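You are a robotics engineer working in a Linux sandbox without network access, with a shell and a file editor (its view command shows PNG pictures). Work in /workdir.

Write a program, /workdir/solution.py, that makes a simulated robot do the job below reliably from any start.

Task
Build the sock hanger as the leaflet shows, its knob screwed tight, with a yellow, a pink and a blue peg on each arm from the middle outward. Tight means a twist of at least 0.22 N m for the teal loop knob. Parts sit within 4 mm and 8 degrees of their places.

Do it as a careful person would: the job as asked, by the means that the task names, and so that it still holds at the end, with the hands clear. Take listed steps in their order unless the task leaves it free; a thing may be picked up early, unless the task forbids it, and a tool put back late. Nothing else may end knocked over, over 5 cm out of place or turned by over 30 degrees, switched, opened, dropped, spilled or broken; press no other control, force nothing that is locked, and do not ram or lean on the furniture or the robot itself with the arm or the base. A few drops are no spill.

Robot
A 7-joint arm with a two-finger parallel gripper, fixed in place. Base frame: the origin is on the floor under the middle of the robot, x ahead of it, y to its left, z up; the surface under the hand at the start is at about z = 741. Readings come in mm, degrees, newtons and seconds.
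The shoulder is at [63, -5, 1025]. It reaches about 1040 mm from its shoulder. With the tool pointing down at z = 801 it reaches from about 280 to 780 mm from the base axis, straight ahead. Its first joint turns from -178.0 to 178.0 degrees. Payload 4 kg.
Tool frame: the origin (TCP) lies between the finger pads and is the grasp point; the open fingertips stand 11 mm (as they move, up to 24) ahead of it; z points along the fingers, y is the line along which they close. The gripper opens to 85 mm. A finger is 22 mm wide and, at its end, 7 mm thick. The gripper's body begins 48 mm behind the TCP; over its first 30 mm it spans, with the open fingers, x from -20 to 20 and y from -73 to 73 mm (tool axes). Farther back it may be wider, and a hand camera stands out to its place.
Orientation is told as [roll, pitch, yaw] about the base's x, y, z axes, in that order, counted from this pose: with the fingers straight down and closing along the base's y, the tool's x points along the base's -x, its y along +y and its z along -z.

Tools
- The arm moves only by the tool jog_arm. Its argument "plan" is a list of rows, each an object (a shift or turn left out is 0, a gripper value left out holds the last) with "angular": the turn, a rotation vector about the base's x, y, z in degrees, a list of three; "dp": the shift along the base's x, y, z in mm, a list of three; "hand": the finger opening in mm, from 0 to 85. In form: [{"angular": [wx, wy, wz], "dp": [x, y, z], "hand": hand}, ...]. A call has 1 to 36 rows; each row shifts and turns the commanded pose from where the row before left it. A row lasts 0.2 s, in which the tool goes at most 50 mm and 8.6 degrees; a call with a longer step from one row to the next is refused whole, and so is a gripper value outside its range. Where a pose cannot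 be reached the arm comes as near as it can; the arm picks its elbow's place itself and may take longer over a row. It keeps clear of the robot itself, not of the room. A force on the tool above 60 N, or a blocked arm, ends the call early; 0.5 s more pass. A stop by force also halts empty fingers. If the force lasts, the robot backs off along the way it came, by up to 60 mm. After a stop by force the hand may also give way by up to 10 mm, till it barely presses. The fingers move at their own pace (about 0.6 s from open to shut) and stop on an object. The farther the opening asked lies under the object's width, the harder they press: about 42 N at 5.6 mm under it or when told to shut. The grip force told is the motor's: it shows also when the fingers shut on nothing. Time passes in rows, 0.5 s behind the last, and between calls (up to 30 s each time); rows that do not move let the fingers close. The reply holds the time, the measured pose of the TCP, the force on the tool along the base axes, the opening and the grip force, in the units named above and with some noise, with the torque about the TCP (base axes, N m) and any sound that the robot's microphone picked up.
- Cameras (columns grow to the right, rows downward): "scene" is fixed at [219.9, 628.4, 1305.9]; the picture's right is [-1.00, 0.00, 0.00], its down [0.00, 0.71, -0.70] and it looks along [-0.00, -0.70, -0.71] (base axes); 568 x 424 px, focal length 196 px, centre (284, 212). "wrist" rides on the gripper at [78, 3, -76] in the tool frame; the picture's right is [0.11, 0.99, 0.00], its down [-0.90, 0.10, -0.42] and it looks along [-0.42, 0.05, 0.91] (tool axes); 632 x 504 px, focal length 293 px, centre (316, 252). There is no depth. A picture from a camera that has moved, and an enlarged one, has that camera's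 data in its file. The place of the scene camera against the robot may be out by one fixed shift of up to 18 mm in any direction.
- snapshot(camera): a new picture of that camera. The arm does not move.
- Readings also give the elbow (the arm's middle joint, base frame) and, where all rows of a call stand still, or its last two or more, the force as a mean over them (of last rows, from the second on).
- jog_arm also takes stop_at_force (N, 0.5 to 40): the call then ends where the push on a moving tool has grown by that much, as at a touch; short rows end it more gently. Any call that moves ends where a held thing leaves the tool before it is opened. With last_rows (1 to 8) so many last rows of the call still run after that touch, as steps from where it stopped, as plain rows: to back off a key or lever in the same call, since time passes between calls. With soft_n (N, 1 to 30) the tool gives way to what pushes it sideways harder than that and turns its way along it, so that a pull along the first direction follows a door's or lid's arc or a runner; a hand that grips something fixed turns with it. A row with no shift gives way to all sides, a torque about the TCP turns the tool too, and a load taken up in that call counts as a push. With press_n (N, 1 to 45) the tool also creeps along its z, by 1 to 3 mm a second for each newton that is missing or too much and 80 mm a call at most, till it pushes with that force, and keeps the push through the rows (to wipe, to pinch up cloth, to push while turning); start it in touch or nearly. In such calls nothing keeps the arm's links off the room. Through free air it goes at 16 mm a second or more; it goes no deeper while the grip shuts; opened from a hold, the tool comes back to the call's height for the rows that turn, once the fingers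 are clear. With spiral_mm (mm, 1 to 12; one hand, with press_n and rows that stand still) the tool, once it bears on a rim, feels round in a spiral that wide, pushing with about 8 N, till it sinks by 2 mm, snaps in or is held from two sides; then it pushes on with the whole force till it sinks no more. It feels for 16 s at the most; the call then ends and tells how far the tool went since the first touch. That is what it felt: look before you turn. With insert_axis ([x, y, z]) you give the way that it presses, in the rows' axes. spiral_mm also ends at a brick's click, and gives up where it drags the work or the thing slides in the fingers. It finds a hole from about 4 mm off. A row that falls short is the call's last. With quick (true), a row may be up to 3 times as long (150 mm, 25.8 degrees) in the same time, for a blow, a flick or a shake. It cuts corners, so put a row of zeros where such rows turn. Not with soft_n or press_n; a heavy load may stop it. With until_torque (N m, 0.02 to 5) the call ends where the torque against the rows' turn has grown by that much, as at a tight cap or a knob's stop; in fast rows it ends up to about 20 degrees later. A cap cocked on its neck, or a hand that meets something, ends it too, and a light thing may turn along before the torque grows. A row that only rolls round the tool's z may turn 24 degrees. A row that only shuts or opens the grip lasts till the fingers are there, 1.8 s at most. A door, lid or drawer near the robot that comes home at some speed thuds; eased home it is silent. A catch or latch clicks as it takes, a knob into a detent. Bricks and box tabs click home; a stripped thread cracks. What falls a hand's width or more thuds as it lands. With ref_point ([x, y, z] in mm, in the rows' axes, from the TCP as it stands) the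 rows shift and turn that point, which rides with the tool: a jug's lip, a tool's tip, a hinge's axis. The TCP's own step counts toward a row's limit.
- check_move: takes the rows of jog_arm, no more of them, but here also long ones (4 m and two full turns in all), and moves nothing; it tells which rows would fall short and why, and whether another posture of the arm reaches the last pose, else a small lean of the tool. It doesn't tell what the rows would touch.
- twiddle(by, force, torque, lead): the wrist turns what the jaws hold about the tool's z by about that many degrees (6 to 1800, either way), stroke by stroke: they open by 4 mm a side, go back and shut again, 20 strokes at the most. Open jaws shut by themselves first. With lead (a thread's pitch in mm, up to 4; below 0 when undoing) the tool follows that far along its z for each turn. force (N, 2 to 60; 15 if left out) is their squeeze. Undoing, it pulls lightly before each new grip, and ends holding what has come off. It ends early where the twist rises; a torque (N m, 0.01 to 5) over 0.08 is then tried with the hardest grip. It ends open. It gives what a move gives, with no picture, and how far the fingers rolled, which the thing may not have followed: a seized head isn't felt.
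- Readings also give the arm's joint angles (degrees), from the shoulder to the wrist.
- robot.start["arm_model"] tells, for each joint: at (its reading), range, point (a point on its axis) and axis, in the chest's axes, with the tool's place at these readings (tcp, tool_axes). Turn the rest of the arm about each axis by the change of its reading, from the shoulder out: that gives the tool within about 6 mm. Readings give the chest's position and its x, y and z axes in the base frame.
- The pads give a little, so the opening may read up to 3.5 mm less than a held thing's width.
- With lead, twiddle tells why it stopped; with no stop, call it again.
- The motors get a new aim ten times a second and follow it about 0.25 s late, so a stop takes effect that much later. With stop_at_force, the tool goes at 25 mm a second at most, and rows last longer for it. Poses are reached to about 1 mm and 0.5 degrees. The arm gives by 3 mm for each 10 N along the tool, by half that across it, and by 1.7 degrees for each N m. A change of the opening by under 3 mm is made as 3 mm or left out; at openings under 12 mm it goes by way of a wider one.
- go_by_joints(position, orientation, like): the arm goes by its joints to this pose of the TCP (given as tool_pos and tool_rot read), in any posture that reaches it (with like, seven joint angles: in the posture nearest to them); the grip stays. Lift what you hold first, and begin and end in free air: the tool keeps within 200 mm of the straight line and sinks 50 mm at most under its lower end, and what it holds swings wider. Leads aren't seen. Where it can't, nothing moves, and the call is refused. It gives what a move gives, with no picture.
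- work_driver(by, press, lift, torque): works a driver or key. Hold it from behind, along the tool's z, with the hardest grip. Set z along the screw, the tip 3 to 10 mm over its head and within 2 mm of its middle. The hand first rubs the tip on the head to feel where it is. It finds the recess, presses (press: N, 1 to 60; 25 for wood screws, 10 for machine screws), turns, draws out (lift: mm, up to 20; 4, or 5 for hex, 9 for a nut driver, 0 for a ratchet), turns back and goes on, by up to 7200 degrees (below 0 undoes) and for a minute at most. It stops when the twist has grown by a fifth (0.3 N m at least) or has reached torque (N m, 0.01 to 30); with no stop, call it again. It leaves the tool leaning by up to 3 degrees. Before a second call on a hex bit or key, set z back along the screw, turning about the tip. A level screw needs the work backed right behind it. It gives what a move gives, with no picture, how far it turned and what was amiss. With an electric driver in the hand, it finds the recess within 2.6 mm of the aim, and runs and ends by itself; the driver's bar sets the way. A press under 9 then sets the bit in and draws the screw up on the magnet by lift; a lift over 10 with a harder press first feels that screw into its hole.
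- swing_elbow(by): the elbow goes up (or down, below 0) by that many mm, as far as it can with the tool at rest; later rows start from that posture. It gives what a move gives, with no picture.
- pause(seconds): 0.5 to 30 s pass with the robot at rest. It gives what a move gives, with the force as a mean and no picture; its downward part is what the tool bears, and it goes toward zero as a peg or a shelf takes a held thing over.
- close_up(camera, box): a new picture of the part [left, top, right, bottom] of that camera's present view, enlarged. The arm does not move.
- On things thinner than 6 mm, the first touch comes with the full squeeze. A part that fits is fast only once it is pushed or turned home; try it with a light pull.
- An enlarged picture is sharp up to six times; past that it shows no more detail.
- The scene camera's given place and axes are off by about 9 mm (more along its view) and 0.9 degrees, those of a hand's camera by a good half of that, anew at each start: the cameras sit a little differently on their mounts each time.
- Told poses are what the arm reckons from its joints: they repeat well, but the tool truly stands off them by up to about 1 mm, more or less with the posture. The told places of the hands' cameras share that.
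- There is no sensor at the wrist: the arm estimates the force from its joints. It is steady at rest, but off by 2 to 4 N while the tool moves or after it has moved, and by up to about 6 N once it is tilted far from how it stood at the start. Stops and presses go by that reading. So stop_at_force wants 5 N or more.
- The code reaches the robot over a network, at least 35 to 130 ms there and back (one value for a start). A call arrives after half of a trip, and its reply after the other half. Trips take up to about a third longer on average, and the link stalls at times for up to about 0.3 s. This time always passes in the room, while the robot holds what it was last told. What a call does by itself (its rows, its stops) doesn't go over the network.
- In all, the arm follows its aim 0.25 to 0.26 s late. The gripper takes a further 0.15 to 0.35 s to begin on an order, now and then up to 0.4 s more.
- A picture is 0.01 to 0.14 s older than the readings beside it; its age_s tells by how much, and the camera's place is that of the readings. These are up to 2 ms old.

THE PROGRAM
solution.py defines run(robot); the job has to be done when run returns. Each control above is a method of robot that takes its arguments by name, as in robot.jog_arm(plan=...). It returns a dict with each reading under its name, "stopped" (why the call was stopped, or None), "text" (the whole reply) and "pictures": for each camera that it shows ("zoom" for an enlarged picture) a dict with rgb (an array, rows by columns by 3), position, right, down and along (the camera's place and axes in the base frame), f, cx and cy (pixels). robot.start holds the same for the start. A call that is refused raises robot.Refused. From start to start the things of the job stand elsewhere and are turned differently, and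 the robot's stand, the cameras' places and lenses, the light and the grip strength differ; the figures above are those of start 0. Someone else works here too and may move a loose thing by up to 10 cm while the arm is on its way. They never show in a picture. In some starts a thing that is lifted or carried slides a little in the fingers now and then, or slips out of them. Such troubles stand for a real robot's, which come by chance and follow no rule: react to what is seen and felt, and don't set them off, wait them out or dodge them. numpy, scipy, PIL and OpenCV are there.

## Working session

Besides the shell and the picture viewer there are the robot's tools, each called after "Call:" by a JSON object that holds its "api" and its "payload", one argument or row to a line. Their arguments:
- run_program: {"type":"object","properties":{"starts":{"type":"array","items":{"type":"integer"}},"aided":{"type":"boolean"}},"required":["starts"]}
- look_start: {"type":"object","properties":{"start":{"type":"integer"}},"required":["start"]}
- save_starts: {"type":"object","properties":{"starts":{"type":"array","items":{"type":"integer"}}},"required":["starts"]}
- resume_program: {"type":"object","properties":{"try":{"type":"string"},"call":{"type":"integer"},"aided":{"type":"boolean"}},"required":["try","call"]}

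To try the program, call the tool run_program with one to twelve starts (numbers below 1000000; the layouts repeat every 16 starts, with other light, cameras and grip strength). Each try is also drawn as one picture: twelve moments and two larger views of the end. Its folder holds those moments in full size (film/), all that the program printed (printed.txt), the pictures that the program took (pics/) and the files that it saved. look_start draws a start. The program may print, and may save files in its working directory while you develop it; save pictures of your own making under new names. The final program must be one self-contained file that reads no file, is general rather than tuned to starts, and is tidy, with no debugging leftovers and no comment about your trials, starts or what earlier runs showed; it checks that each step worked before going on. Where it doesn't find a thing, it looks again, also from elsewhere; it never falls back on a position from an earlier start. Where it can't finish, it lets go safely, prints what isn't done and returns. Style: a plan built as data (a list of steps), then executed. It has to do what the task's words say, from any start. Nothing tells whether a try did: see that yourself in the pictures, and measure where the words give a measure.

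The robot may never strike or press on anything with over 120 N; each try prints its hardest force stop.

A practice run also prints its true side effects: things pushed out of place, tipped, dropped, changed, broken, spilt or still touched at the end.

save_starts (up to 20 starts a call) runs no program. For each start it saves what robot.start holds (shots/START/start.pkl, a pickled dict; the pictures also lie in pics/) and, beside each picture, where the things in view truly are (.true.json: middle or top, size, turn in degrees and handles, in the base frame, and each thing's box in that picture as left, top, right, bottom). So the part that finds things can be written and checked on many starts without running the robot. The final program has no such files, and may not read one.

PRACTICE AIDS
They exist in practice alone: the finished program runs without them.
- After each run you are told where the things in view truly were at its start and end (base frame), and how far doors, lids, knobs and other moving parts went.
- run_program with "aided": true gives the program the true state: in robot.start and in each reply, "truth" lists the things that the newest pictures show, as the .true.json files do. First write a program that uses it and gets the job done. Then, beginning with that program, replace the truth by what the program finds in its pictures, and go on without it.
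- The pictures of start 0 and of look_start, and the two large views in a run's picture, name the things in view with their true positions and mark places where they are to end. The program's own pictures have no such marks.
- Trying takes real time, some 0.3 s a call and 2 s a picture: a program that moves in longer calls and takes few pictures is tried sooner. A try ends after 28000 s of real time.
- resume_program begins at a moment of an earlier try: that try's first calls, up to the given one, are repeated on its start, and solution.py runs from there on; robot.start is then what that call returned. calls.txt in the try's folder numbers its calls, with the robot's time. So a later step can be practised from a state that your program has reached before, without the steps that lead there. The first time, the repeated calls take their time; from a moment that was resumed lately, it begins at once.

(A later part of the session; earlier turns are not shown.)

```bash
cd /workdir && cat src/70_handler.py
```

```text
# ---------------------------------------------------------------- taking and putting

FIRM = 15.0


class Handler:
    """Picks parts up and puts them down."""

    def __init__(self, scout):
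        self.scout, self.pilot, self.arm, self.scene = scout, scout.pilot, scout.arm, scout.scene
        self.planner = Planner(self.arm.reach, self.scene)
        self.move = None

    def reach_for(self, part, grip, slack, play=10):
        """Brings the open fingers round a part, after a last look at it."""
        arm, scene = self.arm, self.scene
        near = arm.reach.drawn_in(part.frame @ grip.frame @ shift(z=-BACK))
        self.pilot.rise()
        arm.grip(grip.width + 2 * play)
        self.pilot.hover(near)
        if self.scout.check_hanger(glance=True):
            raise Trouble("the stand has been moved")
        self.pilot.travel(near)
        views = [arm.look(part.points, 20)]
        behind_rail = scene.trapped(part) and not scene.shown(part, views)
        seen = part if behind_rail else scene.locate(part, views, slack, circle(5, 0, 6))
        note("  seen", inverse(part.frame) @ seen.frame, seen.quality)  #D
        if seen.quality < 0.5 or (part in scene.loose and scene.righted(seen, views, part) is not seen):
            scene.loose = [other for other in scene.loose if other is not part]
            raise Trouble(f"the {part.kind} does not lie as expected")
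        part.frame = seen.frame
        tool = part.frame @ grip.frame
        arm.slide(tool @ shift(z=-32))
        if not all(arm.creep(tool @ shift(z=-left)) for left in (18, 4, 0)) and gap(arm.frame, tool)[0] > 3:
            self.back_off()
            raise Trouble(f"the fingers met something on their way to the {part.kind}")

    def take(self, move):
        """Grips the part and lifts it."""
        arm, scene, part, grip = self.arm, self.scene, move.part, move.grip
        note("take", part.kind, part.frame, "grip", grip.frame, grip.width, grip.cost, self.planner.play(part, grip))  #D
        self.reach_for(part, grip, HANGING if scene.hangs(part) else RESTING, self.planner.play(part, grip))
        arm.grip(0)
        note("  shut", arm.opening, inverse(part.frame @ grip.frame) @ arm.frame, arm.force)  #D
        scene.loose.remove(part)
        if not grip.closed.width - 4 < arm.opening < grip.width + 4:
            grip.cost += 2
            self.let_go(grip.width)
            raise Trouble(f"the fingers did not get the {part.kind}")
        if arm.opening > grip.closed.width + 20:
            grip = Grip(grip.frame, grip.width, grip.cost)
        self.move = Move(part, grip.closed, move.goal)
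        arm.held = part.at(inverse(grip.square.frame) if grip.square else inverse(arm.frame) @ part.frame)
        arm.held.frame[1, 3] = inverse(grip.closed.frame)[1, 3]
        for corner in self.planner.way_out(*arm.load(arm.frame), arm.frame):
            arm.slide(corner, 10)

    def view_held(self, points=np.zeros((0, 3))):
        """Measures how the part sits in the fingers, in a picture that also shows the points."""
        def slipped(tilt=0, sag=0, roll=turn()):
            guess = held.at(shift(z=-sag) @ pads @ turn(y=tilt) @ inverse(pads) @ held.frame @ roll)
            return fit(guess, [view], (3, 0.7, 0.7, 1.5, 0.1 if blind else 6, 0.5), 3, self.scene.things(), view.tool)

        arm = self.arm
        view = arm.look(np.vstack([arm.load(arm.frame)[0].points, points]))
        held = view.blockers.pop()
        blind = held.kind in PEGS and end_on(inverse(arm.held.frame))
        pads = view.tool @ shift(z=fingertip(arm.opening) - 7)
        searches = [(0.85, 0.05, [0], [0], self.scene.kinds[held.kind].rolls),
                    (0.85, 0.1, [0], [2, 4, 6, 9]),
                    (0.75, 0.2, [0] if blind else [-7, 7, -15, 15], [0, 3, 7]),
                    (0.45, 0.2, range(-90, 91, 10))]
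        seen = slipped()
        for enough, lead, *ways in searches:
            if seen.quality < enough:
                other = best(itertools.starmap(slipped, itertools.product(*ways)))
                seen = other if other.quality > seen.quality + lead else seen
        note("  held", inverse(held.frame) @ seen.frame, seen.quality, arm.opening, "blind" * bool(blind))  #D
        arm.held = held.at(inverse(view.tool) @ (seen if seen.quality > 0.4 else held).frame, seen.quality)
        view.blockers += arm.load(view.tool)
        return view

    def line_up(self, host, seat):
        """Measures the held part and its host in one picture; false if that shows the host to be gone."""
        scene, view = self.scene, self.view_held(carry(host.frame @ seat, circle(40, 0)))
        if self.arm.held.quality <= 0.4:
            raise Trouble(f"the {self.arm.held.kind} sits askew in the fingers")
        if host.kind == "rack":
            return True
        seen = scene.fit_hanger(host.frame, [view]) if host is scene.stand else scene.refit(host, [view], MOUNTED)
        note("  host", inverse(host.frame) @ seen.frame, seen.quality)  #D
        if seen.quality > 0.6 and host is scene.stand:
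            scene.move_hanger(seen.frame)
        elif seen.quality > 0.6:
            host.frame = seen.frame
        return seen.quality > 0.35 or view.shows(carry(host.frame @ seat, circle(20, 0))).mean() < 0.15

    def aim(self, goals, lenient=()):
        """The easiest way on to one of the goals, with the part as it now sits in the fingers.

        Failing that, the grip counts as planned: for the lenient goals, or for all if the part has hardly tilted.
        """
        grip = Grip(inverse(self.arm.held.frame), self.move.grip.width, 0)
        tilted = angle(grip.frame[2, :3], self.move.grip.frame[2, :3]) > 8
        move = (self.planner.redirect(Move(self.move.part, grip), goals)
                or self.planner.redirect(self.move, lenient if tilted else goals))
        if not move:
            raise Trouble(f"the {self.arm.held.kind} cannot be set down with this grip")
        return move

    def enter(self, rim, radius):
        """Lowers the part by 6 mm from where it meets the rim, feeling round if it is held up."""
        arm = self.arm
        if not arm.creep(shift(z=1) @ rim):
            return False
        for step, sunk in ((4.5, 3.5), (2.5, 6)):
            arm.slide(shift(z=-step) @ arm.frame, 2)
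            for share in (0.6, 1):
                if (arm.frame - rim)[2, 3] + sunk > 1.6:
                    note("  stir", sunk, (arm.frame - rim)[:3, 3], arm.force)  #D
                    arm.stir(share * radius)
            note("  entered", sunk, (arm.frame - rim)[:3, 3], arm.force)  #D
            if (arm.frame - rim)[2, 3] + sunk > 2.5:
                return False
        return True

    def insert(self, host, seats, depth):
        """Lowers the held part by depth into the handiest of the host's seats and lets go; gives it as it sits."""
        def seat():
            planned = inverse(host.frame) @ move.goal.frame @ move.grip.frame @ arm.held.frame
            return min(seats, key=lambda seat: gap(seat, planned)[1])

        def tool(height):
            return shift(z=height) @ host.frame @ seat() @ inverse(arm.held.frame)

        def sunk():
            free = arm.force
            arm.creep(shift(z=(tool(drop) - arm.frame)[2, 3]) @ arm.frame, FIRM if snug else 7)
            if not snug:
                self.view_held()
            elif not arm.press(tool(-5)[2, 3], free):
                return False
            off = inverse(host.frame @ seat()) @ arm.frame @ arm.held.frame
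            note("  down", drop, off, arm.force - free)  #D
            return (arm.held.quality > 0.3 and np.hypot(*off[:2, 3]) < 4 and angle(off[:3, 2], UP) < 10
                    and off[2, 3] < max(drop + 3.5, depth - 12))

        arm, snug = self.arm, self.arm.held.kind in PEGS
        for radius, wary in ((2, True), (3, True), (4, False), (4, False)):
            moved = True
            while moved:
                move = self.aim([Goal(host.frame @ seat) for seat in seats])
                drop = self.planner.drop(move)
                self.pilot.hover(tool(depth + 16))
                moved = self.scout.check_hanger(glance=host.kind == "rack")
            self.pilot.travel(tool(depth + 16))
            unstrained = arm.held
            if (all((self.line_up(host, seat()) or not wary) and arm.creep(tool(depth + height)) for height in (7, 3))
                    and self.enter(tool(depth), radius) and sunk()):
                part = move.part.at(host.frame @ seat())
                self.let_go(move.grip.width)
                return part
            arm.held = unstrained
            arm.slide(shift(z=(tool(depth + 16) - arm.frame)[2, 3]) @ arm.frame, 10)
            self.view_held()
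        raise Trouble(f"the {arm.held.kind} does not go in")

    def push_home(self, part, home):
        """Presses a part that stands proud down with the shut fingers."""
        def blocked(push):
            free = all(self.planner.free_way(frame @ push.frame, 0, part) for frame in (part.frame, home))
            return 0 if free else np.inf

        arm = self.arm
        push = cheapest(self.planner.takings(part.at(home), self.scene.kinds[part.kind].pushes), blocked)
        if not push:
            raise Trouble(f"the hand has no room over the {part.kind}")
        proud = (part.frame - home)[2, 3]
        tool = shift(z=proud) @ home @ push.frame
        note("push home", part.kind, proud)  #D
        self.pilot.rise()
        arm.grip(0)
        self.pilot.hover(shift(z=20) @ tool)
        if not self.scout.check_hanger():
            self.pilot.travel(shift(z=20) @ tool)
            free = arm.force
            arm.creep(shift(z=min(3 - proud, 0)) @ tool, FIRM)
            arm.press(tool[2, 3] - proud - 2.5, free)
            arm.slide(shift(z=20) @ tool, 15)
            part.frame = home

    def swivel(self, part, degrees):
        """Turns an arm within the play of its socket, by closing the fingers where its outer end should be."""
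        def blocked(grip):
            return 0 if self.planner.free_way(part.frame @ grip.frame, grip.width + 30, part) else np.inf

        scale = self.scene.scale
        between_pegs = grips(shift(scale * (SLOT_FIRST + 1.5 * SLOT_PITCH)), scale * BAR_WIDTH, BOTH_WAYS)
        grip = cheapest(self.planner.takings(part, between_pegs), blocked)
        note("swivel", degrees, grip and grip.frame)  #D
        if grip:
            self.reach_for(part, grip, MOUNTED)
            self.arm.slide(part.frame @ turn(z=degrees) @ grip.frame, 3)
            self.arm.grip(grip.width - 1)
            note("  swivelled", self.arm.opening - grip.width, self.arm.force)  #D
            self.let_go(grip.width + 10)

    def set_down(self, goals):
        """Leaves the held part at the handiest of the resting places."""
        arm, scene = self.arm, self.scene
        move = self.aim(goals, [goal for goal in goals if not scene.hangs(self.move.part.at(goal.settled))])
        part, rack = move.part.at(move.goal.settled), scene.fixtures["rack"]
        note("set down", move.goal.frame)  #D
        if scene.hangs(part):
            self.insert(rack, [inverse(rack.frame) @ move.goal.frame], scene.scale * SHANK_LENGTH)
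        else:
            self.pilot.travel(shift(z=25) @ move.goal.frame @ move.grip.frame)
            self.view_held()
            height = arm.load(arm.frame)[0].bottom - part.at(move.goal.frame).bottom
            arm.creep(shift(z=self.planner.drop(move) - height) @ arm.frame)
            self.let_go(move.grip.width)
        scene.loose.append(part)

    def unload(self):
        """Lays down what the fingers still hold."""
        if self.arm.held:
            hooks = self.planner.vacant_hooks(self.move.part) if self.arm.held.quality > 0.4 else []
            self.set_down(self.planner.resting_places(self.move.part) + hooks)

    def carry_hanger(self, handle, site):
        """Lifts the hanger a little by one of its parts and sets it down at the site."""
        arm, scene, grip = self.arm, self.scene, self.planner.carrying(handle, site)
        if not grip:
            raise Trouble("the hanger cannot be carried")
        note("carry hanger", inverse(scene.stand.frame) @ site)  #D
        self.reach_for(handle, grip, STANDING)
        arm.grip(0)
        start = arm.frame
        if abs(arm.opening - grip.width) < 4:
            lifted = shift(z=15) @ start
            if not arm.slide(lifted, 3) and not arm.slide(site @ inverse(scene.stand.frame) @ lifted, 8):
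                scene.move_hanger(site)
            arm.creep(shift(z=(start - arm.frame)[2, 3] - 2) @ arm.frame)
        self.let_go(grip.width)

    def back_off(self):
        self.arm.slide(self.arm.reach.drawn_in(self.arm.frame @ shift(z=-BACK)), 15)

    def let_go(self, width):
        self.arm.held = None
        self.arm.grip(max(width, self.arm.opening) + 10)
        self.back_off()
```

```bash
cd /workdir && cat src/30_scene.py src/60_scout.py
```

```text
# ---------------------------------------------------------------- what is where

# How far, along and about the base axes, a thing may lie off its expected pose.
ANYHOW = (6, 6, 10, 8, 8, 8)
ON_TABLE = (8, 8, 1, 0.2, 0.2, 4)
RESTING = (5, 5, 0.7, 2.5, 2.5, 5)
HANGING = (4, 4, 0.02, 0.02, 0.02, 10)
STANDING = (5, 5, 0.02, 0.01, 0.01, 3)
MOUNTED = (3, 3, 0.4, 0.2, 0.2, 2)

ON_HEAD = np.vstack([rectangle(5, 14, z) for z in (4, HEAD_HEIGHT - 2)])


class Scene:
    """The table's height, the fixtures, the loose parts and the hanger as far as it is built."""

    def __init__(self):
        self.table = ROUGH_TABLE
        self.scale = 1.0
        self.kinds = {}
        self.fixtures = {}
        self.loose = []
        self.hanger = {}

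    @property
    def stand(self):
        return self.hanger["stand"]

    def things(self, *but):
        return [thing for thing in (*self.fixtures.values(), *self.loose, *self.hanger.values()) if thing not in but]

    def hangs(self, part):
        """Whether the part is a peg in the rack."""
        above = part.frame[2, 3] - self.table - self.scale * (MAT_HEIGHT + RAIL_HEIGHT)
        return part.kind in PEGS and part.frame[2, 2] > 0.9 and above > -4

    def trapped(self, part):
        """Whether the part is a peg that has fallen between or under the rack's rails."""
        if part.kind not in PEGS:
            return False
        x, y, z = carry(inverse(self.fixtures["rack"].frame), part.points).T / self.scale
        return z.mean() < RAIL_HEIGHT / 3 and any((abs(x) < RAIL_PITCH + RAIL_WIDTH / 2) & (abs(y) < MAT_WIDTH / 2))

    def shown(self, part, views):
        """Whether each of the views shows enough of the part to tell its distance."""
        return all(view.shows(carry(part.frame, part.shape.core), self.things(part)).mean() > 0.5 for view in views)

    def clearance(self, moving, *but):
        return min([moving.bottom - self.table, ROOMY] + [thing.clearance(moving) for thing in self.things(*but)])

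    def refit(self, thing, views, slack, reach=4.0, offset=(0, 0, 0)):
        """The thing as the views show it, with a quality that also counts its colour."""
        others = self.things(thing)
        seen = fit(thing.at(shift(*offset) @ thing.frame), views, slack, reach, others)
        return seen.at(seen.frame, seen.quality * min(1, 1.15 * fill(seen, views, others)))

    def locate(self, thing, views, slack, offsets):
        """Refits the thing, and if that leaves doubt, also from the offsets."""
        seen = self.refit(thing, views, slack)
        if seen.quality < 0.8 and len(offsets):
            other = best(self.refit(thing, views, slack, offset=offset) for offset in offsets)
            return other if other.quality > seen.quality + 0.08 else seen
        return seen

    def righted(self, part, views, *but):
        """The part; an arm is turned end for end, or rolled over, if the views show it that way."""
        def evidence(arm):
            bar, tenon = arm.shape.solids
            tenon = Thing("tenon", Shape("any", [tenon], extras=[bar]), arm.frame)
            return sum(np.sum(find_edges(tenon, view, 0.8, self.things(*but)).weights - 0.65) for view in views)

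        if part.kind != "arm":
            return part
        rolled, *reversals = self.kinds["arm"].twins[:3]
        turned = best(self.settled(part.at(part.frame @ reversal), views, *but) for reversal in reversals)
        note("  righted", turned.quality - part.quality, evidence(part) - evidence(part.at(part.frame @ rolled)))  #D
        part = turned if turned.quality > part.quality + 0.05 else part
        return max(part, part.at(part.frame @ rolled, part.quality), key=evidence)

    def rested(self, part):
        """The part's frame, raised by the little that would leave it sunk into the table or the tray."""
        supports = [self.fixtures["tray"].clearance(part)] if "tray" in self.fixtures else []
        sunk = -min(0, part.bottom - self.table, *supports)
        return shift(z=sunk if sunk < 4 else 0) @ part.frame

    def inland(self, points):
        """How far the points lie within the part of the table that the fixtures and the stand span."""
        feet = np.vstack([carry(thing.frame, thing.shape.wire)
                          for thing in (*self.fixtures.values(), self.hanger["foot"])])
        edges = ConvexHull(feet[feet[:, 2] < self.table + 15, :2]).equations
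        return -(points[..., :2] @ edges[:, :2].T + edges[:, 2]).max(-1)

    def on_foot(self):
        return [part for part in self.loose
                if np.linalg.norm((part.middle - self.stand.middle)[:2]) < self.scale * FOOT_RADIUS]

    def hanger_at(self, frame):
        return [thing.at(frame @ inverse(self.stand.frame) @ thing.frame) for thing in self.hanger.values()]

    def fit_hanger(self, frame, views):
        stand, *riders = self.hanger_at(frame)
        return fit(stand, views, STANDING, 5, self.things(*self.hanger.values()), riders=riders)

    def move_hanger(self, frame):
        for thing, moved in zip(self.hanger.values(), self.hanger_at(frame)):
            thing.frame = moved.frame

    def find_hanger(self, views):
        """The stand, wherever near its last place the views show it with what it carries."""
        stand, frames = self.stand, []
        bars = Shape("teal", [Solid(carry(inverse(stand.frame) @ thing.frame, thing.shape.solids[0].points))
                              for thing in self.hanger.values() if thing.kind == "arm"])
        rests = [stand.frame @ turn(z=yaw) for yaw in range(0, 360, 4)]
        for view in views:
            chart = Chart(view, stand.frame[:3, 3], 320, 2.5)
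            frames += spot_hub(chart, stand.shape, stand.frame[2, 3], 2)
            if bars.solids:
                frames += [frame for _, frame in chart.spot(bars, rests, likeness(chart.rgb, bars), 3)]
        found = best(self.fit_hanger(frame, views) for frame in frames + [stand.frame])
        twins = [self.fit_hanger(found.frame @ turn(z=yaw), views) for yaw in (0, 90, 180, 270)]
        return max(twins, key=lambda twin: twin.quality - gap(twin.frame, stand.frame)[1] / 1500)

    def spots(self, name, views, middle, half):
        """Guesses at things of a kind on the table, the rack or the hanger near a point, the likeliest first."""
        kind, spots = self.kinds[name], []
        floors = self.table + self.scale * np.array([0, RAIL_HEIGHT + MAT_HEIGHT, HUB_HEIGHT + BAR_HEIGHT])
        floor = floors[np.argmin(np.abs(floors + 20 - middle[2]))]
        for view in views:
            chart = Chart(view, (*middle[:2], floor + 20), half, half / 120, self.things())
            like = likeness(chart.rgb, kind.shape, rare=True)
            for (lie, height), first in itertools.product(kind.rests, (0, 180)):
                rests = [shift(z=floor + height) @ turn(z=yaw) @ lie @ shift(*-kind.shape.middle)
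                         for yaw in range(first, first + 180, kind.yaw_step)]
                spots += chart.spot(kind.shape, rests, like, 5)
        return [Thing(name, kind.shape, frame, score) for score, frame in sorted(spots, key=lambda spot: -spot[0])]

    def settled(self, guess, views, *but):
        """The guess at a loose part, refitted; it loses in quality as far as it sinks into its surroundings."""
        others = self.things(*but)
        thing = fit(fit(guess, views, ANYHOW, 5, others), views, ANYHOW, 3, others)
        core = carry(thing.frame, thing.shape.core)
        sunk = np.any([core[:, 2] < self.table - 2] + [other.contains(core + 2 * UP) for other in others], 0).mean()
        return thing.at(thing.frame, thing.quality * min(1, 1.15 * fill(thing, views, others)) * max(0, 1 - 1.5 * sunk))

    def polished(self, thing, views, *but):
        """Fits a doubtful part anew from poses round about, for as long as that helps."""
        while 0.3 < thing.quality < 0.85:
            other = best(self.settled(thing.at(thing.frame @ jolt), views, *but) for jolt in thing.shape.jolts)
            if other.quality < thing.quality + 0.04:
                break
            thing = other
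        return thing

    def find(self, name, views, middle, half):
        """The things of a kind, not known so far, that the views show near a point; the surest first."""
        def covers(front, thing):
            core = carry(thing.frame, thing.shape.core)
            return np.mean([front.hides(view.eye, core, 2, beyond=9) for view in views]) > 0.45

        tried, found = [], []
        for guess in self.spots(name, views, middle, half):
            if sum(covers(thing, guess) * (1 + 4 * (thing.quality > 0.75)) for thing in tried) < 8:
                tried.append(self.settled(guess, views))
        for thing in sorted(tried, key=lambda thing: -thing.quality):
            if thing.quality > 0.3 and not any(covers(better, thing) for better in found):
                twins = [self.settled(thing.at(thing.frame @ twin), views) for twin in self.kinds[name].twins]
                found.append(self.righted(self.polished(best([thing] + twins), views), views))
        return sorted(found, key=lambda thing: -thing.quality)

    def track(self, mat, riders, views):
        """Follows the tray or the rack, and what rides on it, if the views show that it has been nudged."""
        if np.mean([view.shows(mat.points) for view in views]) > 0.5:
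            others = self.things(mat, *riders)
            seen = fit(mat, views, ON_TABLE, 8, others)
            if seen.quality < 0.35:
                seen = best(fit(mat.at(mat.frame @ shift(*offset) @ turn(z=yaw)), views, ON_TABLE, 8, others)
                            for offset in circle(14, 0, 6) for yaw in (-7, 0, 7))
            note("  track", mat.kind, inverse(mat.frame) @ seen.frame, seen.quality)  #D
            if seen.quality > 0.35 and np.abs(seen.points - mat.points).max() > 4:
                for thing in (*riders, mat):
                    thing.frame = seen.frame @ inverse(mat.frame) @ thing.frame

    def hooks(self, rack):
        """The frames in which pegs hang in the rack."""
        return [rack.frame @ shift(*self.scale * np.array([rail * RAIL_PITCH, place * PEG_PITCH, RAIL_HEIGHT]))
                @ turn(z=90) for rail in (-1, 0, 1) for place in (-1.5, -0.5, 0.5, 1.5)]

    def racks(self, view):
        """Guesses at the rack, wherever the view shows rows of coloured heads."""
        rack = Thing("rack", self.kinds["rack"].shape, np.eye(4))
        head = self.kinds[PEGS[0]].shape.solids[0]
        heads = Shape("any", [Solid(carry(hook, head.points)) for hook in self.hooks(rack)])
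        level = self.table + self.scale * MAT_HEIGHT
        chart = Chart(view, (*view.eye[:2], level + heads.middle[2]), 480, 3, self.things())
        like = np.max([likeness(chart.rgb, self.kinds[name].shape, rare=True) for name in PEGS], axis=0)
        rests = [shift(z=level) @ turn(z=yaw) for yaw in range(0, 180, 3)]
        return [rack.at(frame, score) for score, frame in chart.spot(heads, rests, like, 3)]

    def pegs_on(self, rack, views):
        """The pegs that the views show hanging in the rack."""
        pegs, others = [], self.things(*self.loose) + [rack]
        for frame in self.hooks(rack):
            colours = colours_at(carry(frame, ON_HEAD), views, others)
            for name in PEGS:
                shape = self.kinds[name].shape
                if len(colours) and likeness(colours[None], shape).mean() > 0.3:
                    pegs.append(Thing(name, shape, frame))
        return pegs
# ---------------------------------------------------------------- finding things

KIT = {"arm": 4, "cover": 1, "knob": 1, **dict.fromkeys(PEGS, 4)}
SWEEPS = [(520, (70, 47, 24, 1)), (440, (-50, -25, 0, 25, 50, 75))]
ROUND_THE_HUB = [(270, 210), (270, 270), (200, 210), (90, 210), (90, 270), (150, 240)]


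class Scout:
    """Looks about and keeps the scene up to date."""

    def __init__(self, pilot):
        self.pilot, self.arm, self.scene = pilot, pilot.arm, pilot.scene
        self.overviews = []

    def survey(self):
        """Finds the stand, the leaflet, the rack and the tray, with the parts on them."""
        self.arm.grip(85)
        self.overviews = []
        wanted = {"leaflet": self.find_leaflet, "rack": self.find_rack, "tray": self.find_tray}
        for radius, bearings in SWEEPS:
            for heading in bearings:
                self.pilot.travel(shift(*self.arm.reach.shoulder[:2], self.scene.table + 390) @ turn(z=heading)
                                  @ shift(radius) @ turn(y=-10) @ turn(z=-90) @ DOWN)
                self.overviews.append(self.arm.look())
            try:
                if not self.scene.hanger:
                    self.find_stand()
                for name, finder in wanted.items():
                    if name not in self.scene.fixtures:
                        self.scene.fixtures[name] = finder()
                return
            except Trouble as trouble:
                print(f"Looking again, as {trouble}.")
        raise Trouble("the kit was not found")

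    def find_stand(self):
        """Finds the stand and, on it, the camera's seat and colour cast and the kit's size."""
        arm, scene = self.arm, self.scene
        sightings = [(view, find_hub(view, (*view.eye[:2], ROUGH_TABLE + HUB_HEIGHT), 330)) for view in self.overviews]
        if not any(hub for _, hub in sightings):
            raise Trouble("the stand is not in sight")
        top, close = best(hub for _, hub in sightings if hub).frame[:3, 3], []
        for spin, distance in 3 * ROUND_THE_HUB:
            close.append(self.pilot.look_at(top + circle(55, 0), distance, close[-4:], [spin]))
            hub = find_hub(close[-1], top, 70)
            sightings += [(close[-1], hub)] if hub else []
            hub = hub or find_hub(arm.look(), top, 180)
            top = hub.frame[:3, 3] if hub else top
            sightings = [(view, hub) for view, hub in sightings
                         if hub and np.linalg.norm((hub.frame[:3, 3] - top)[:2]) < 35]
            if sum(view in close for view, _ in sightings) >= 5:
                fix, hub, scale, sway = calibrate(sightings)
                note("calibrate", len(sightings), fix, hub, scale * 100, sway)  #D
                if sway < 1.5 and abs(scale - 1) < 0.1:
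                    break
                sightings = sightings[-4:]
        else:
            raise Trouble("the views of the stand do not agree")
        scene.hanger = {"stand": Thing("stand", stand_shape(scale), hub),
                        "foot": Thing("foot", foot_shape(scale), hub @ shift(z=-scale * HUB_HEIGHT))}
        scene.table, scene.scale, scene.kinds = hub[2, 3] - scale * HUB_HEIGHT, scale, kinds_of(scale)
        close = [view for view, _ in sightings[-5:]]
        for view in close:
            view.correct(fix, 1)
        white = np.median(colours_at(carry(hub, scale * circle(HUB_RADIUS - 3, 0)), close), axis=0)
        arm.fix, arm.balance = fix, white.mean() / white
        for view in self.overviews:
            view.correct(fix, arm.balance)

    def find_leaflet(self):
        leaflet = find_leaflet(self.overviews, np.r_[self.scene.stand.middle[:2], self.scene.table])
        if leaflet.quality < 0.5:
            raise Trouble("the leaflet is not in sight")
        return leaflet

    def find_rack(self):
        scene = self.scene
        racks = [rack for view in self.overviews for rack in scene.racks(view)]
        if not racks:
            raise Trouble("the rack is not in sight")
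        rack = best(racks)
        for enough in (12, 9):
            views = self.two_views(rack.middle + 35 * UP, 160)
            guesses = [rack, *itertools.chain(*map(scene.racks, views))]
            rack = max((fit(guess, views, ON_TABLE, 8) for guess in guesses),
                       key=lambda rack: 8 * rack.quality + len(scene.pegs_on(rack, views)))
            heads = colours_at(np.vstack([carry(hook, ON_HEAD) for hook in scene.hooks(rack)]), views)
            for name in PEGS:
                learn_tint(scene.kinds[name].shape, heads)
                note("tint", name, scene.kinds[name].shape.tint)  #D
            pegs = scene.pegs_on(rack, views)
            note("rack", rack.frame, rack.quality, len(pegs))  #D
            if len(pegs) >= enough:
                scene.loose += pegs
                return rack
        raise Trouble("the pegs are not in sight")

    def find_tray(self):
        scene = self.scene
        scene.loose = list(filter(scene.hangs, scene.loose))
        arms = [fit(guess, [view]) for view in self.overviews
                for guess in scene.spots("arm", [view], (*view.eye[:2], scene.table), 380)[:12]]
        if not arms or best(arms).quality < 0.4:
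            raise Trouble("the arms are not in sight")
        middle = np.median([arm.middle for arm in arms if arm.quality > 0.75 * best(arms).quality], axis=0)
        middle += 35 * self.arm.reach.outward(middle)
        views = self.two_views(middle, 220)
        for name in ("arm", "cover", "knob"):
            self.take_stock(name, views, middle, 260)
        trays = [fit(guess, views, ON_TABLE, 8, scene.things()) for guess in scene.spots("tray", views, middle, 260)]
        if not trays or best(trays).quality < 0.5:
            raise Trouble("the tray is not in sight")
        scene.fixtures["post"] = Thing("post", post_shape(scene.scale), best(trays).frame)
        return best(trays)

    def two_views(self, middle, radius):
        views = []
        for _ in range(2):
            views.append(self.pilot.look_at(middle + circle(radius, 0, 16), 170 + 0.85 * radius, views,
                                            but=self.scene.loose))
        return views

    def missing(self, name):
        return KIT[name] - sum(thing.kind == name for thing in self.scene.things() + self.arm.load(self.arm.frame))

    def take_stock(self, name, views, middle, half):
        """Notes the parts of a kind that the views show, with a closer look at doubtful ones."""
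        scene = self.scene
        for part in scene.find(name, views, middle, half):
            if not self.missing(name):
                break
            if part.quality < 0.8 or not scene.shown(part, views):
                closer = self.two_views(part.middle, part.radius + 25)
                part = best([scene.settled(part, closer)] + scene.find(name, closer, part.middle, part.radius + 40))
            note("stock", name, part.frame, part.quality)  #D
            if part.quality > 0.55:
                scene.loose.append(part.at(scene.rested(part)))

    def restock(self, near):
        """Looks round a point, then elsewhere, till every part of the kit is accounted for."""
        scene = self.scene
        tray, rack = (scene.fixtures[name].middle for name in ("tray", "rack"))
        low = [np.r_[place[:2], scene.table + 20]
               for place in (near, scene.stand.middle, tray, rack, *near + circle(210, 0, 6))]
        middles = np.array(low[:4] + [scene.stand.middle + 45 * UP, rack + 77 * UP] + low[4:])
        for middle in middles[scene.inland(middles) > -220]:
            try:
                views = self.two_views(middle, 170)
            except Trouble:
                continue
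            scene.track(scene.fixtures["tray"], [scene.fixtures["post"]], views)
            scene.track(scene.fixtures["rack"], list(filter(scene.hangs, scene.loose)), views)
            for part in list(scene.loose):
                if not scene.hangs(part) and scene.shown(part, views):
                    seen = scene.polished(scene.settled(part, views, part), views, part)
                    part.frame = scene.rested(seen)
                    if seen.quality < 0.55:
                        scene.loose.remove(part)
            for peg in scene.pegs_on(scene.fixtures["rack"], views):
                known = any(np.linalg.norm(peg.middle - part.middle) < 15 for part in scene.loose)
                if self.missing(peg.kind) and not known and scene.refit(peg, views, HANGING).quality > 0.55:
                    scene.loose.append(peg)
            for name in filter(self.missing, KIT):
                self.take_stock(name, views, middle, 200)
            if not any(map(self.missing, KIT)):
                return

    def check_hanger(self, glance=False):
        """Makes sure of where the hanger stands; tells whether it has been moved.

        A glance is skipped where the camera has no good view of it.
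        """
        scene, before = self.scene, self.scene.stand.frame
        points = np.vstack([carry(thing.frame, thing.shape.case.points) for thing in scene.hanger.values()])
        if glance and self.arm.vantage(self.arm.frame).shows(scene.hanger["foot"].points).mean() < 0.6:
            return False
        seen = scene.fit_hanger(before, [self.arm.look(points)])
        note("  hanger", inverse(before) @ seen.frame, seen.quality)  #D
        if seen.quality > 0.6 and glance:
            return False
        for _ in range(2):
            if seen.quality < 0.6:
                seen = scene.find_hanger(self.two_views(before[:3, 3], 260))
                note("  hanger sought", inverse(before) @ seen.frame, seen.quality)  #D
        if seen.quality < 0.5:
            raise Trouble("the stand is not in sight")
        scene.move_hanger(seen.frame)
        return max(gap(before, seen.frame)) > 3
```

```bash
cd /workdir && cat dev/f.sh; sh dev/f.sh 036_start120 700 900 | cut -c1-190 | head -120
```

```text
awk -F'[][]' -v a=$2 -v b=$3 '$2>=a && $2<=b' runs/$1/out.txt | grep -v "righted\|entered\|SAVED\|tint\|by joints" | sed -E 's/ +/ /g' | cut -c1-150
[704] hanger [ 0.2 0.4 -0. -0. 0. 0. ] 0.93
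[706] held [-0.1 -0.3 -0.1 -0. -0.3 0.1] 0.93 11.80 
[706] host [-0.2 0.4 -0.6 -0. -0.1 -0.1] 1.00
[708] held [ 0.2 0.1 0. -0.1 0.5 -0.1] 0.87 11.80 
[708] host [ 0.1 0.1 -0.3 -0. -0.1 -0.1] 1.00
[718] pressed 4 5.41 9.44
[719] down 1 [-0.4 0.9 0.6 -0.1 0.1 0. ] [-0.36 1.7 4. ]
[722] its arm [-0.2 0. -0.1 -0.1 -0. 0. ] 0.98
[722] sighting pink peg on arm 2 [ 0.1 -1.4 1.4 -0.1 -0.1 -179.8] 0.95
[722] take pink peg [393.2 -30.8 818.6 -0.1 0. -91.9] grip [ 0. 0. 26.5 180. 0. 90. ] 11.91 0.00 10
[727] seen [-0.2 0.3 0. 0. -0. 9.4] 0.83
[732] shut 11.80 [ 0.3 -0.6 0. 0.2 0.1 0. ] [0.53 1.24 1.63]
[736] DROP -55.99 39.26
[737] Trying again to hang a pink peg in each middle slot, as test drop.
[740] hanger [-0.4 -0. -0. 0. 0. 0.1] 1.00
[747] its arm [-0.4 0.1 -0.1 0.1 -0. -0. ] 0.98
[747] sighting pink peg on arm 3 [-0. -0. -0. 0. -0. 0.] 0.00
[747] its arm [ 0.2 0.1 -0.2 -0. 0. -0. ] 0.98
[747] sighting pink peg on arm 4 [-0. 0.2 0. -0.1 -0. -0. ] 0.00
[757] track rack [-0.2 -0.9 0. 0.1 0. -0. ] 0.43
[757] stock pink peg [ 526.2 -147.9 764.8 36. 89.4 -56.5] 0.97
[757] take pink peg [ 415.7 -173.7 763.9 174.5 89.2 62.3] grip [-14.8 -2.4 -17.5 -86.9 -20.1 -96.9] 65.04 12.13 10
[762] seen [ 0.4 -0.5 0.2 -0.3 -0.2 0.2] 0.78
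[767] shut 39.60 [-0.7 -1.6 -3.9 0.1 -0.3 0.4] [-0.52 0.77 5.67]
[769] Trying again to hang a pink peg in each middle slot, as the fingers did not get the pink peg.
[772] hanger [0.1 0. 0. 0. 0. 0.1] 1.00
[780] its arm [-0. 0. 0.1 0.1 -0. 0. ] 1.00
[780] sighting pink peg on arm 3 [ 0. -0. -0. 0. 0. -0.] 0.00
[780] its arm [-0.1 -0. 0.1 -0. -0. 0. ] 0.98
[780] sighting pink peg on arm 4 [-0. 0. -0. -0. -0. -0.] 0.00
[787] stock pink peg [ 424.1 -159.5 763.6 -115.8 88.8 117.7] 0.93
[787] stock pink peg [ 533.2 -135.1 765.5 -13.5 87.3 -107.6] 0.92
[787] take pink peg [ 424.1 -159.5 763.6 -115.8 88.8 117.7] grip [-20.9 0.1 -13.8 89.3 34.7 90.6] 55.52 16.26 10
[792] seen [0. 0. 0. 0. 0. 0.] 1.00
[797] shut 34.00 [-1.5 0. -0.9 -0.5 -0.2 -0.7] [-1.5 -0.35 3.03]
[801] Trying again to hang a pink peg in each middle slot, as the pink peg cannot be set down with this grip.
[801] set down [ 603.6 153.8 755.5 -171.6 90. 0. ]
[804] Trying again to hang a pink peg in each middle slot, as the arm does not get where it is sent (stopped in row 9: the held thing left the tool; t
[804] set down [534.7 500.5 765.6 68.4 90. 0. ]
[805] Trying again to hang a pink peg in each middle slot, as the pink peg slipped out of the fingers.
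[807] hanger [-0.1 -0.5 0. -0. 0. -0. ] 0.95
[811] its arm [ 0.3 -0. -0. 0. 0. -0. ] 0.97
[811] sighting pink peg on arm 3 [ 0. -0. -0. 0. 0. -0.] 0.00
[811] its arm [ 0.4 0. 0.1 -0. 0. -0. ] 0.94
[811] sighting pink peg on arm 4 [ 0. 0. 0. -0. 0. 0.] 0.00
[818] stock pink peg [ 616.9 154.1 755.6 -119.7 75.9 9.3] 0.89
[818] take pink peg [ 533.2 -135.1 765.5 -13.5 87.3 -107.6] grip [-14.3 -7.2 -18.8 92.8 1.9 96.6] 64.20 13.36 10
[823] seen [-0. 0. 0. 0. 0. -0.] 1.00
[825] creep stop (np.float64(29.93963267873559), np.float64(2.772431559820571)) [-7.93 4.21 29.41] [-2.9 0.5 3.6] [-2.9, 0.5, 3.6]
[826] creep stop (np.float64(30.597211171832708), np.float64(2.3696173002179406)) [-7.93 4.21 29.41] [-1.5 0.6 1.2] [-1.5, 0.6, 1.2]
[827] creep stop (np.float64(30.745514181215537), np.float64(1.8507155515878175)) [-7.93 4.21 29.41] [-0.6 0. 1.3] [-0.6, 0.0, 1.3]
[828] creep stop (np.float64(31.096680399230557), np.float64(1.6117636787630045)) [-7.93 4.21 29.41] [-0.6 0.2 3.2] [-0.6, 0.2, 3.2]
[829] Stopped hang a pink peg in each middle slot the fingers met something on their way to the pink peg
[829] take blue peg [ 474.2 -133.3 818.5 -0.1 0. -91.9] grip [ 0. 0. 26.5 180. 0. 90. ] 11.91 0.00 10
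[835] seen [-8.7 6.3 0. 0. 0. -3.8] 0.21
[835] Trying again to hang a blue peg in each outer slot, as the blue peg does not lie as expected.
[838] hanger [-0. 0. 0. 0. 0. 0.] 0.00
[845] hanger sought [-0.3 0.5 -0. 0. -0. 0. ] 0.93
[852] its arm [-0.2 0.2 0.2 -0. -0. -0.1] 0.97
[852] sighting blue peg on arm 1 [-0. 0.1 -0. -0.1 -0. -0. ] 0.00
[852] its arm [-0.4 0.2 -0.1 -0. -0. 0.1] 0.94
[852] sighting blue peg on arm 2 [ 0. 0. -0. -0. 0. -0.] 0.00
[852] its arm [-0. -0.1 0. -0. 0. 0. ] 0.99
[852] sighting blue peg on arm 3 [-0.1 -0. -0. 0. -0.1 0. ] 0.00
[852] its arm [-0.7 -0.1 -0.1 0. -0. 0. ] 0.97
[852] sighting blue peg on arm 4 [-0. -0. -0. 0. -0. 0.] 0.00
[859] track rack [ 9. -11.4 0.1 -0.1 0. -8.4] 0.30
[870] stock pink peg [ 537.5 -136.8 764.7 3. 89.7 -99.3] 0.94
[870] stock blue peg [501.2 -77. 818. 5.6 -2. 76.2] 0.83
[870] take blue peg [475.9 -83.4 818.5 -0.1 0. -91.9] grip [ 0. 0. 26.5 180. 0. 90. ] 11.91 0.00 10
[875] seen [ 0. -0. 0. 0. 0. -0.] 0.00
[875] Trying again to hang a blue peg in each outer slot, as the blue peg does not lie as expected.
[878] hanger [-0.3 0.7 0. -0. 0. -0.1] 0.87
[882] its arm [-0.2 0.1 0.2 -0. -0. 0. ] 0.96
[882] sighting blue peg on arm 1 [-0. 0.1 -0. -0.1 -0. -0. ] 0.00
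[882] its arm [ 0.1 -0.1 0. -0.1 -0.1 0. ] 0.94
[882] sighting blue peg on arm 2 [ 0. 0. -0. -0. 0. -0.] 0.00
[882] its arm [-0. -0.1 0.1 -0. -0. 0. ] 0.99
[882] sighting blue peg on arm 3 [-0. -0. -0. 0. -0. 0.] 0.00
[882] its arm [-0.1 -0. 0.1 0. -0. 0. ] 0.97
[882] sighting blue peg on arm 4 [-0. -0. -0. 0. -0. 0.] 0.00
[892] track rack [13.2 -4. -0.2 0.1 -0. -7. ] 0.24
[900] stock blue peg [593.6 -44.5 818.1 -0. -0.3 79.4] 0.46
```

```bash
cd /workdir && cat src/65_planner.py
```

```text
# ---------------------------------------------------------------- choosing grips

BACK = 55.0


@dataclass(eq=False)
class Goal:
    """The frame in which a part is to be let go, and the one in which it will come to rest."""
    frame: np.ndarray
    settled: np.ndarray = None
    cost: float = 0.0


@dataclass(eq=False)
class Move:
    part: Thing
    grip: Grip
    goal: Goal = None
    cost: float = 0.0


class Planner:
    """Chooses grips that are in reach and clear of the surroundings at both ends of a move."""

    def __init__(self, reach, scene):
        self.reach, self.scene = reach, scene

    def way_out(self, part, tool):
        """The corners of the tool's way as it frees the gripped part.

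        A peg in the rack is first turned square, so that it does not bind. A trapped one is drawn back the way
        the fingers came, then turned along the middle of the gap between the rails.
        """
        scene, rack = self.scene, self.scene.fixtures["rack"].frame
        if scene.hangs(part):
            square = part.frame @ turn(z=-slant(yaw_between(rack, part.frame) + 90)) @ inverse(part.frame) @ tool
            return [square, shift(z=scene.scale * SHANK_LENGTH + 8) @ square]
        if not scene.trapped(part):
            return [shift(z=44) @ tool]
        back, pitch = tool @ shift(z=-33), scene.scale * RAIL_PITCH
        x, y, z = carry(inverse(rack), back[:3, 3])
        middle = carry(rack, ((x // pitch + 0.5) * pitch, y, z))
        skew = slant(bearing(rack[:3, 1]) - bearing(part.frame[:3, 2]))
        turns = [turn(z=skew), turn(z=skew + 180)] if abs(skew) > 35 else [swing(tool[:3, 2], -UP)]
        along = min((pose((way @ back)[:3, :3], middle) for way in turns),
                    key=lambda end: max(map(self.reach.strain, self.reach.line(back, end))))
        across = (carry(along @ inverse(tool), part.points) - middle) @ rack[:3, 0]
        centred = shift(*-(across.min() + across.max()) / 2 * rack[:3, 0]) @ along
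        return [back, pose(back[:3, :3], middle), centred, shift(z=50) @ centred]

    def pinches(self, peg):
        """Holds on a trapped peg that close along the rails: on its ends, or on its sides, which turns it crosswise."""
        rack, tilts, found = inverse(peg.frame) @ self.scene.fixtures["rack"].frame, range(-42, 43, 6), []
        x, y, z = carry(inverse(rack), peg.shape.wire).T
        crosswise = turn(z=slant(bearing(rack[2, :3])))
        for across in np.arange(x.min() - 3, x.max() + 4, 3):
            strip, cost = y[abs(x - across) < 12], CHANCY + abs(across - (x.min() + x.max()) / 2) / 4
            floor = rack @ shift(across, (strip.min() + strip.max()) / 2, max(z.min(), 0) + 1.5)
            if np.ptp(y[abs(x - across) < 9]) > 0.9 * np.ptp(peg.shape.wire[:, 2]):
                found += grips(floor, np.ptp(strip), tilts, cost)
                continue
            for grip in grips(floor, self.scene.scale * JAW_WIDTH, tilts, cost + np.ptp(y) / 15):
                turned = floor @ crosswise @ inverse(floor) @ grip.frame
                square = Grip(turned @ shift(y=inverse(turned)[1, 3]), grip.width, grip.cost)
                found.append(Grip(grip.frame, max(np.ptp(strip), grip.width), grip.cost, square))
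        return [grip for grip in found if self.play(peg, grip)]

    def holds(self, part):
        return self.scene.kinds[part.kind].holds + (self.pinches(part) if self.scene.trapped(part) else [])

    def free_way(self, tool, opening, *but):
        return (all(self.scene.clearance(hand_at(tool @ shift(z=-back), opening), *but) > 0.7 for back in (0, 25, BACK))
                and self.scene.clearance(self.reach.forearm(tool)) > 5)

    def play(self, part, grip):
        """The widest gap beside each finger with which the hand gets to that grip, or 0."""
        scene, tool, held = self.scene, part.frame @ grip.frame, inverse(grip.closed.frame)
        if scene.clearance(hand_at(tool, grip.width), part) < 0.7 or part.clearance(hand_at(tool, grip.width + 14)) < 1:
            return 0
        corners = self.way_out(part.at(tool @ held), tool)
        for frame in itertools.chain(*(self.reach.line(a, b, step=30) for a, b in zip([tool] + corners, corners))):
            if (self.reach.strain(frame) == np.inf or scene.clearance(hand_at(frame, grip.closed.width), part) < 0.7
                    or scene.clearance(part.at(frame @ held), part, *scene.fixtures.values()) < -1.5):
                return 0
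        return next((play for play in (10, 7, 5, 3.5, 2.5) if self.free_way(tool, grip.width + 3 * play, part)), 0)

    def drop(self, move):
        """How far over its goal the part must be let go for the fingers to stay clear."""
        def free(drop):
            return self.free_way(shift(z=drop) @ move.goal.frame @ grip.frame, grip.width + 12, move.part)

        grip = move.grip.closed
        return next(filter(free, (1, 2.5, 5, 8, 11))) if free(11) else np.inf

    def effort(self, tools):
        """The strain on the arm at each of a stack of frames; infinite where the wrist would meet the table."""
        strain = np.maximum(self.reach.strain(tools), self.reach.strain(shift(z=60) @ tools))
        body = np.vstack([solid.points for solid in hand_shape(0).extras])
        lowest = tools[:, 2, 3] + (tools[:, 2, :3] @ body.T).min(1)
        return np.where((tools[:, 2, 2] < 0.1) & (lowest > self.scene.table), strain, np.inf)

    def takings(self, part, choices):
        """Costs and grips, of these choices, with which the hand reaches the part from above."""
        tools = part.frame @ np.array([grip.frame for grip in choices])
        return [(grip.cost + effort, grip) for grip, tool, effort in zip(choices, tools, self.effort(tools))
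                if tool[2, 2] < -0.4 and effort < np.inf]

    def can_take(self, part):
        choices = self.scene.kinds[part.kind].grips + self.holds(part)
        return any(self.play(part, grip) for _, grip in self.takings(part, choices))

    def puttings(self, part, grip, goals, cost=0.0):
        """Costs and moves that bring the part, so gripped, to goals within reach."""
        costs = cost + self.effort(np.reshape([goal.frame for goal in goals], (-1, 4, 4)) @ grip.closed.frame)
        moves = (Move(part, grip, goal, goal.cost + cost) for goal, cost in zip(goals, costs) if cost < np.inf)
        return [(move.cost, move) for move in moves]

    def choose(self, parts, goals, holds=(), onward=lambda goal: 0):
        """The easiest move of one of the parts to one of the goals, counting what comes after it, or None."""
        @functools.cache
        def squeeze(part, grip):
            play = self.play(part, grip)
            return (10 - play) / 6 if play else np.inf

        options = [option for part in parts
                   for cost, grip in self.takings(part, [*self.scene.kinds[part.kind].grips, *holds])
                   for option in self.puttings(part, grip, goals, cost)]
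        return cheapest(options, lambda move: squeeze(move.part, move.grip), lambda move: onward(move.goal),
                        lambda move: self.drop(move) / 10)

    def redirect(self, move, goals):
        """The move with the same grip to the easiest of the goals, or None."""
        return cheapest(self.puttings(move.part, move.grip, goals), lambda other: self.drop(other) / 10)

    def flat_spots(self):
        """Points on the tray's floor, and the handiest ones on the table between the fixtures."""
        scene, spots = self.scene, []
        taken = np.vstack([carry(thing.frame, thing.shape.wire)[::3, :2] for thing in scene.things()])
        grid = np.array(list(itertools.product(*map(np.arange, taken.min(0), taken.max(0), (20, 20)))))
        room = np.minimum(cdist(grid, taken).min(1), 30 + scene.inland(grid))
        stretch = np.abs(np.linalg.norm(grid - self.reach.shoulder[:2], axis=1) - 550)
        for number in np.argsort(stretch / 4 - room):
            if room[number] > 55 and all(np.linalg.norm(grid[number] - spot[:2]) > 70 for spot in spots):
                spots.append(np.r_[grid[number], scene.table])
        bays = ((WALL_NEAR + WALL_FAR) / 2, (WALL_FAR + MAT_LENGTH / 2) / 2)
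        return spots[:5] + list(carry(scene.fixtures["tray"].frame, [(x, y, 0) for x in bays for y in (-60, 0, 60)]))

    def resting_places(self, part):
        """Goals on the tray and on the table where the part has room to lie."""
        def laid(lie, bridging):
            shape = Shape("teal", part.shape.solids[:1]) if bridging else part.shape
            return shift(*-carry(lie, shape.middle)[:2], 0.5 - carry(lie, shape.points)[:, 2].min()) @ lie

        def fits(frame):
            return tray.clearance(part.at(frame)) > 0.3 and scene.clearance(part.at(shift(z=8) @ frame), part, tray) > 8

        scene, kind, tray, goals = self.scene, self.scene.kinds[part.kind], self.scene.fixtures["tray"], []
        flats = [shift(*spot) @ turn(z=bearing(tray.frame[:3, 0]) + yaw)
                 for spot in self.flat_spots() for yaw in range(0, 360, 30)]
        bridges = [tray.frame @ shift(*scene.scale * np.array([(WALL_NEAR + WALL_FAR) / 2, y, WALL_HEIGHT]))
                   @ turn(z=way + skew) @ shift(-7)
                   for y in (-60, -20, 20, 60) for way in (0, 180) for skew in (0, -20, 20)]
        for lie in kind.lies:
            spin = min((turn(z=spin) for spin in kind.spins),
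                       key=lambda spin: round(angle((lie.released @ spin)[2, :3], part.frame[2, :3]) / 9))
            released, settled = (laid(way @ spin, lie.bridging) for way in (lie.released, lie.settled))
            goals += [Goal(base @ released, base @ settled, lie.cost) for base in (bridges if lie.bridging else flats)
                      if fits(base @ released) and (not lie.bridging or fits(base @ settled))]
        return goals

    def vacant_hooks(self, part):
        """Goals in the rack, if the part is a peg."""
        scene, rack = self.scene, self.scene.fixtures["rack"]
        return [Goal(hook @ turn(z=spin), hook) for hook in scene.hooks(rack)
                if part.kind in PEGS and scene.clearance(part.at(hook), part, rack) > 3 for spin in (0, 180)]

    def without(self, *parts):
        """A planner for the scene as it will be once these loose parts are gone."""
        scene = copy.copy(self.scene)
        scene.loose, scene.hanger = [part for part in scene.loose if part not in parts], dict(scene.hanger)
        return Planner(self.reach, scene)

    def stopover(self, part, goals, later=None):
        """The first move of the shortest chain that brings the part to one of the goals, or None.

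        The moves after the first are made in the scene of the planner later.
        """
        @functools.cache
        def onward(stop, stops_left):
            if stops_left:
                better = [other for other in stops if other.cost < max(stop.cost, 4)]
                move = later.choose([part.at(stop.settled)], better, safe, lambda other: onward(other, stops_left - 1))
            else:
                move = later.choose([part.at(stop.settled)], goals)
            return np.inf if move is None else 0 if stops_left else move.cost / 2

        later, places, holds = (later or self).without(part), self.resting_places(part), self.holds(part)
        stops, safe = places + self.vacant_hooks(part), [hold for hold in holds if hold.cost < CHANCY]
        moves = (self.choose([part], *first, functools.partial(onward, stops_left=count))
                 for first in ((stops, safe), (places, holds)) for count in range(3))
        return next(filter(None, moves), None)

    def carrying(self, handle, site):
        """The grip on that part of the hanger by which it can be carried to the site, or None."""
        def room(share):
            frame = shift(*share * (site - here)[:3, 3]) @ here @ turn(z=share * turn_between(here, site)[2])
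            return min(other.clearance(thing) for thing in scene.hanger_at(frame) for other in others)

        scene, here = self.scene, self.scene.stand.frame
        others = scene.things(*scene.hanger.values(), *scene.on_foot())
        if min(map(room, np.linspace(0.2, 1, 5))) < min(8, room(0) - 0.5):
            return None
        options = [(cost + self.reach.strain(site @ inverse(here) @ handle.frame @ grip.frame), grip)
                   for cost, grip in self.takings(handle, scene.kinds[handle.kind].grips) if grip.frame[2, 2] < -0.9]
        return cheapest(options, lambda grip: 0 if self.free_way(handle.frame @ grip.frame, 85, handle) else np.inf)

    def sidestep(self, handle, parts, goals):
        """A site near by for the hanger, with which one of the parts can be brought to its goal, or None."""
        scene, here = self.scene, self.scene.stand.frame
        offsets = [np.zeros(3), *circle(45, 0, 8), *circle(90, 0, 12)]
        for offset, yaw in itertools.product(offsets, (0, -20, 20, -40, 40)):
            site = shift(*offset) @ here @ turn(z=yaw)
            if scene.inland(site[:3, 3]) > 45 and self.carrying(handle, site):
                way, later = site @ inverse(here), self.without(*scene.on_foot())
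                later.scene.hanger = dict(zip(scene.hanger, scene.hanger_at(site)))
                aims = [Goal(way @ goal.frame) for goal in goals]
                there = (part.at(way @ part.frame) if part in scene.on_foot() else part for part in parts)
                freed = filter(later.can_take, there)
                if any(later.choose([part], aims) or later.stopover(part, aims) for part in freed):
                    return site
        return None
```

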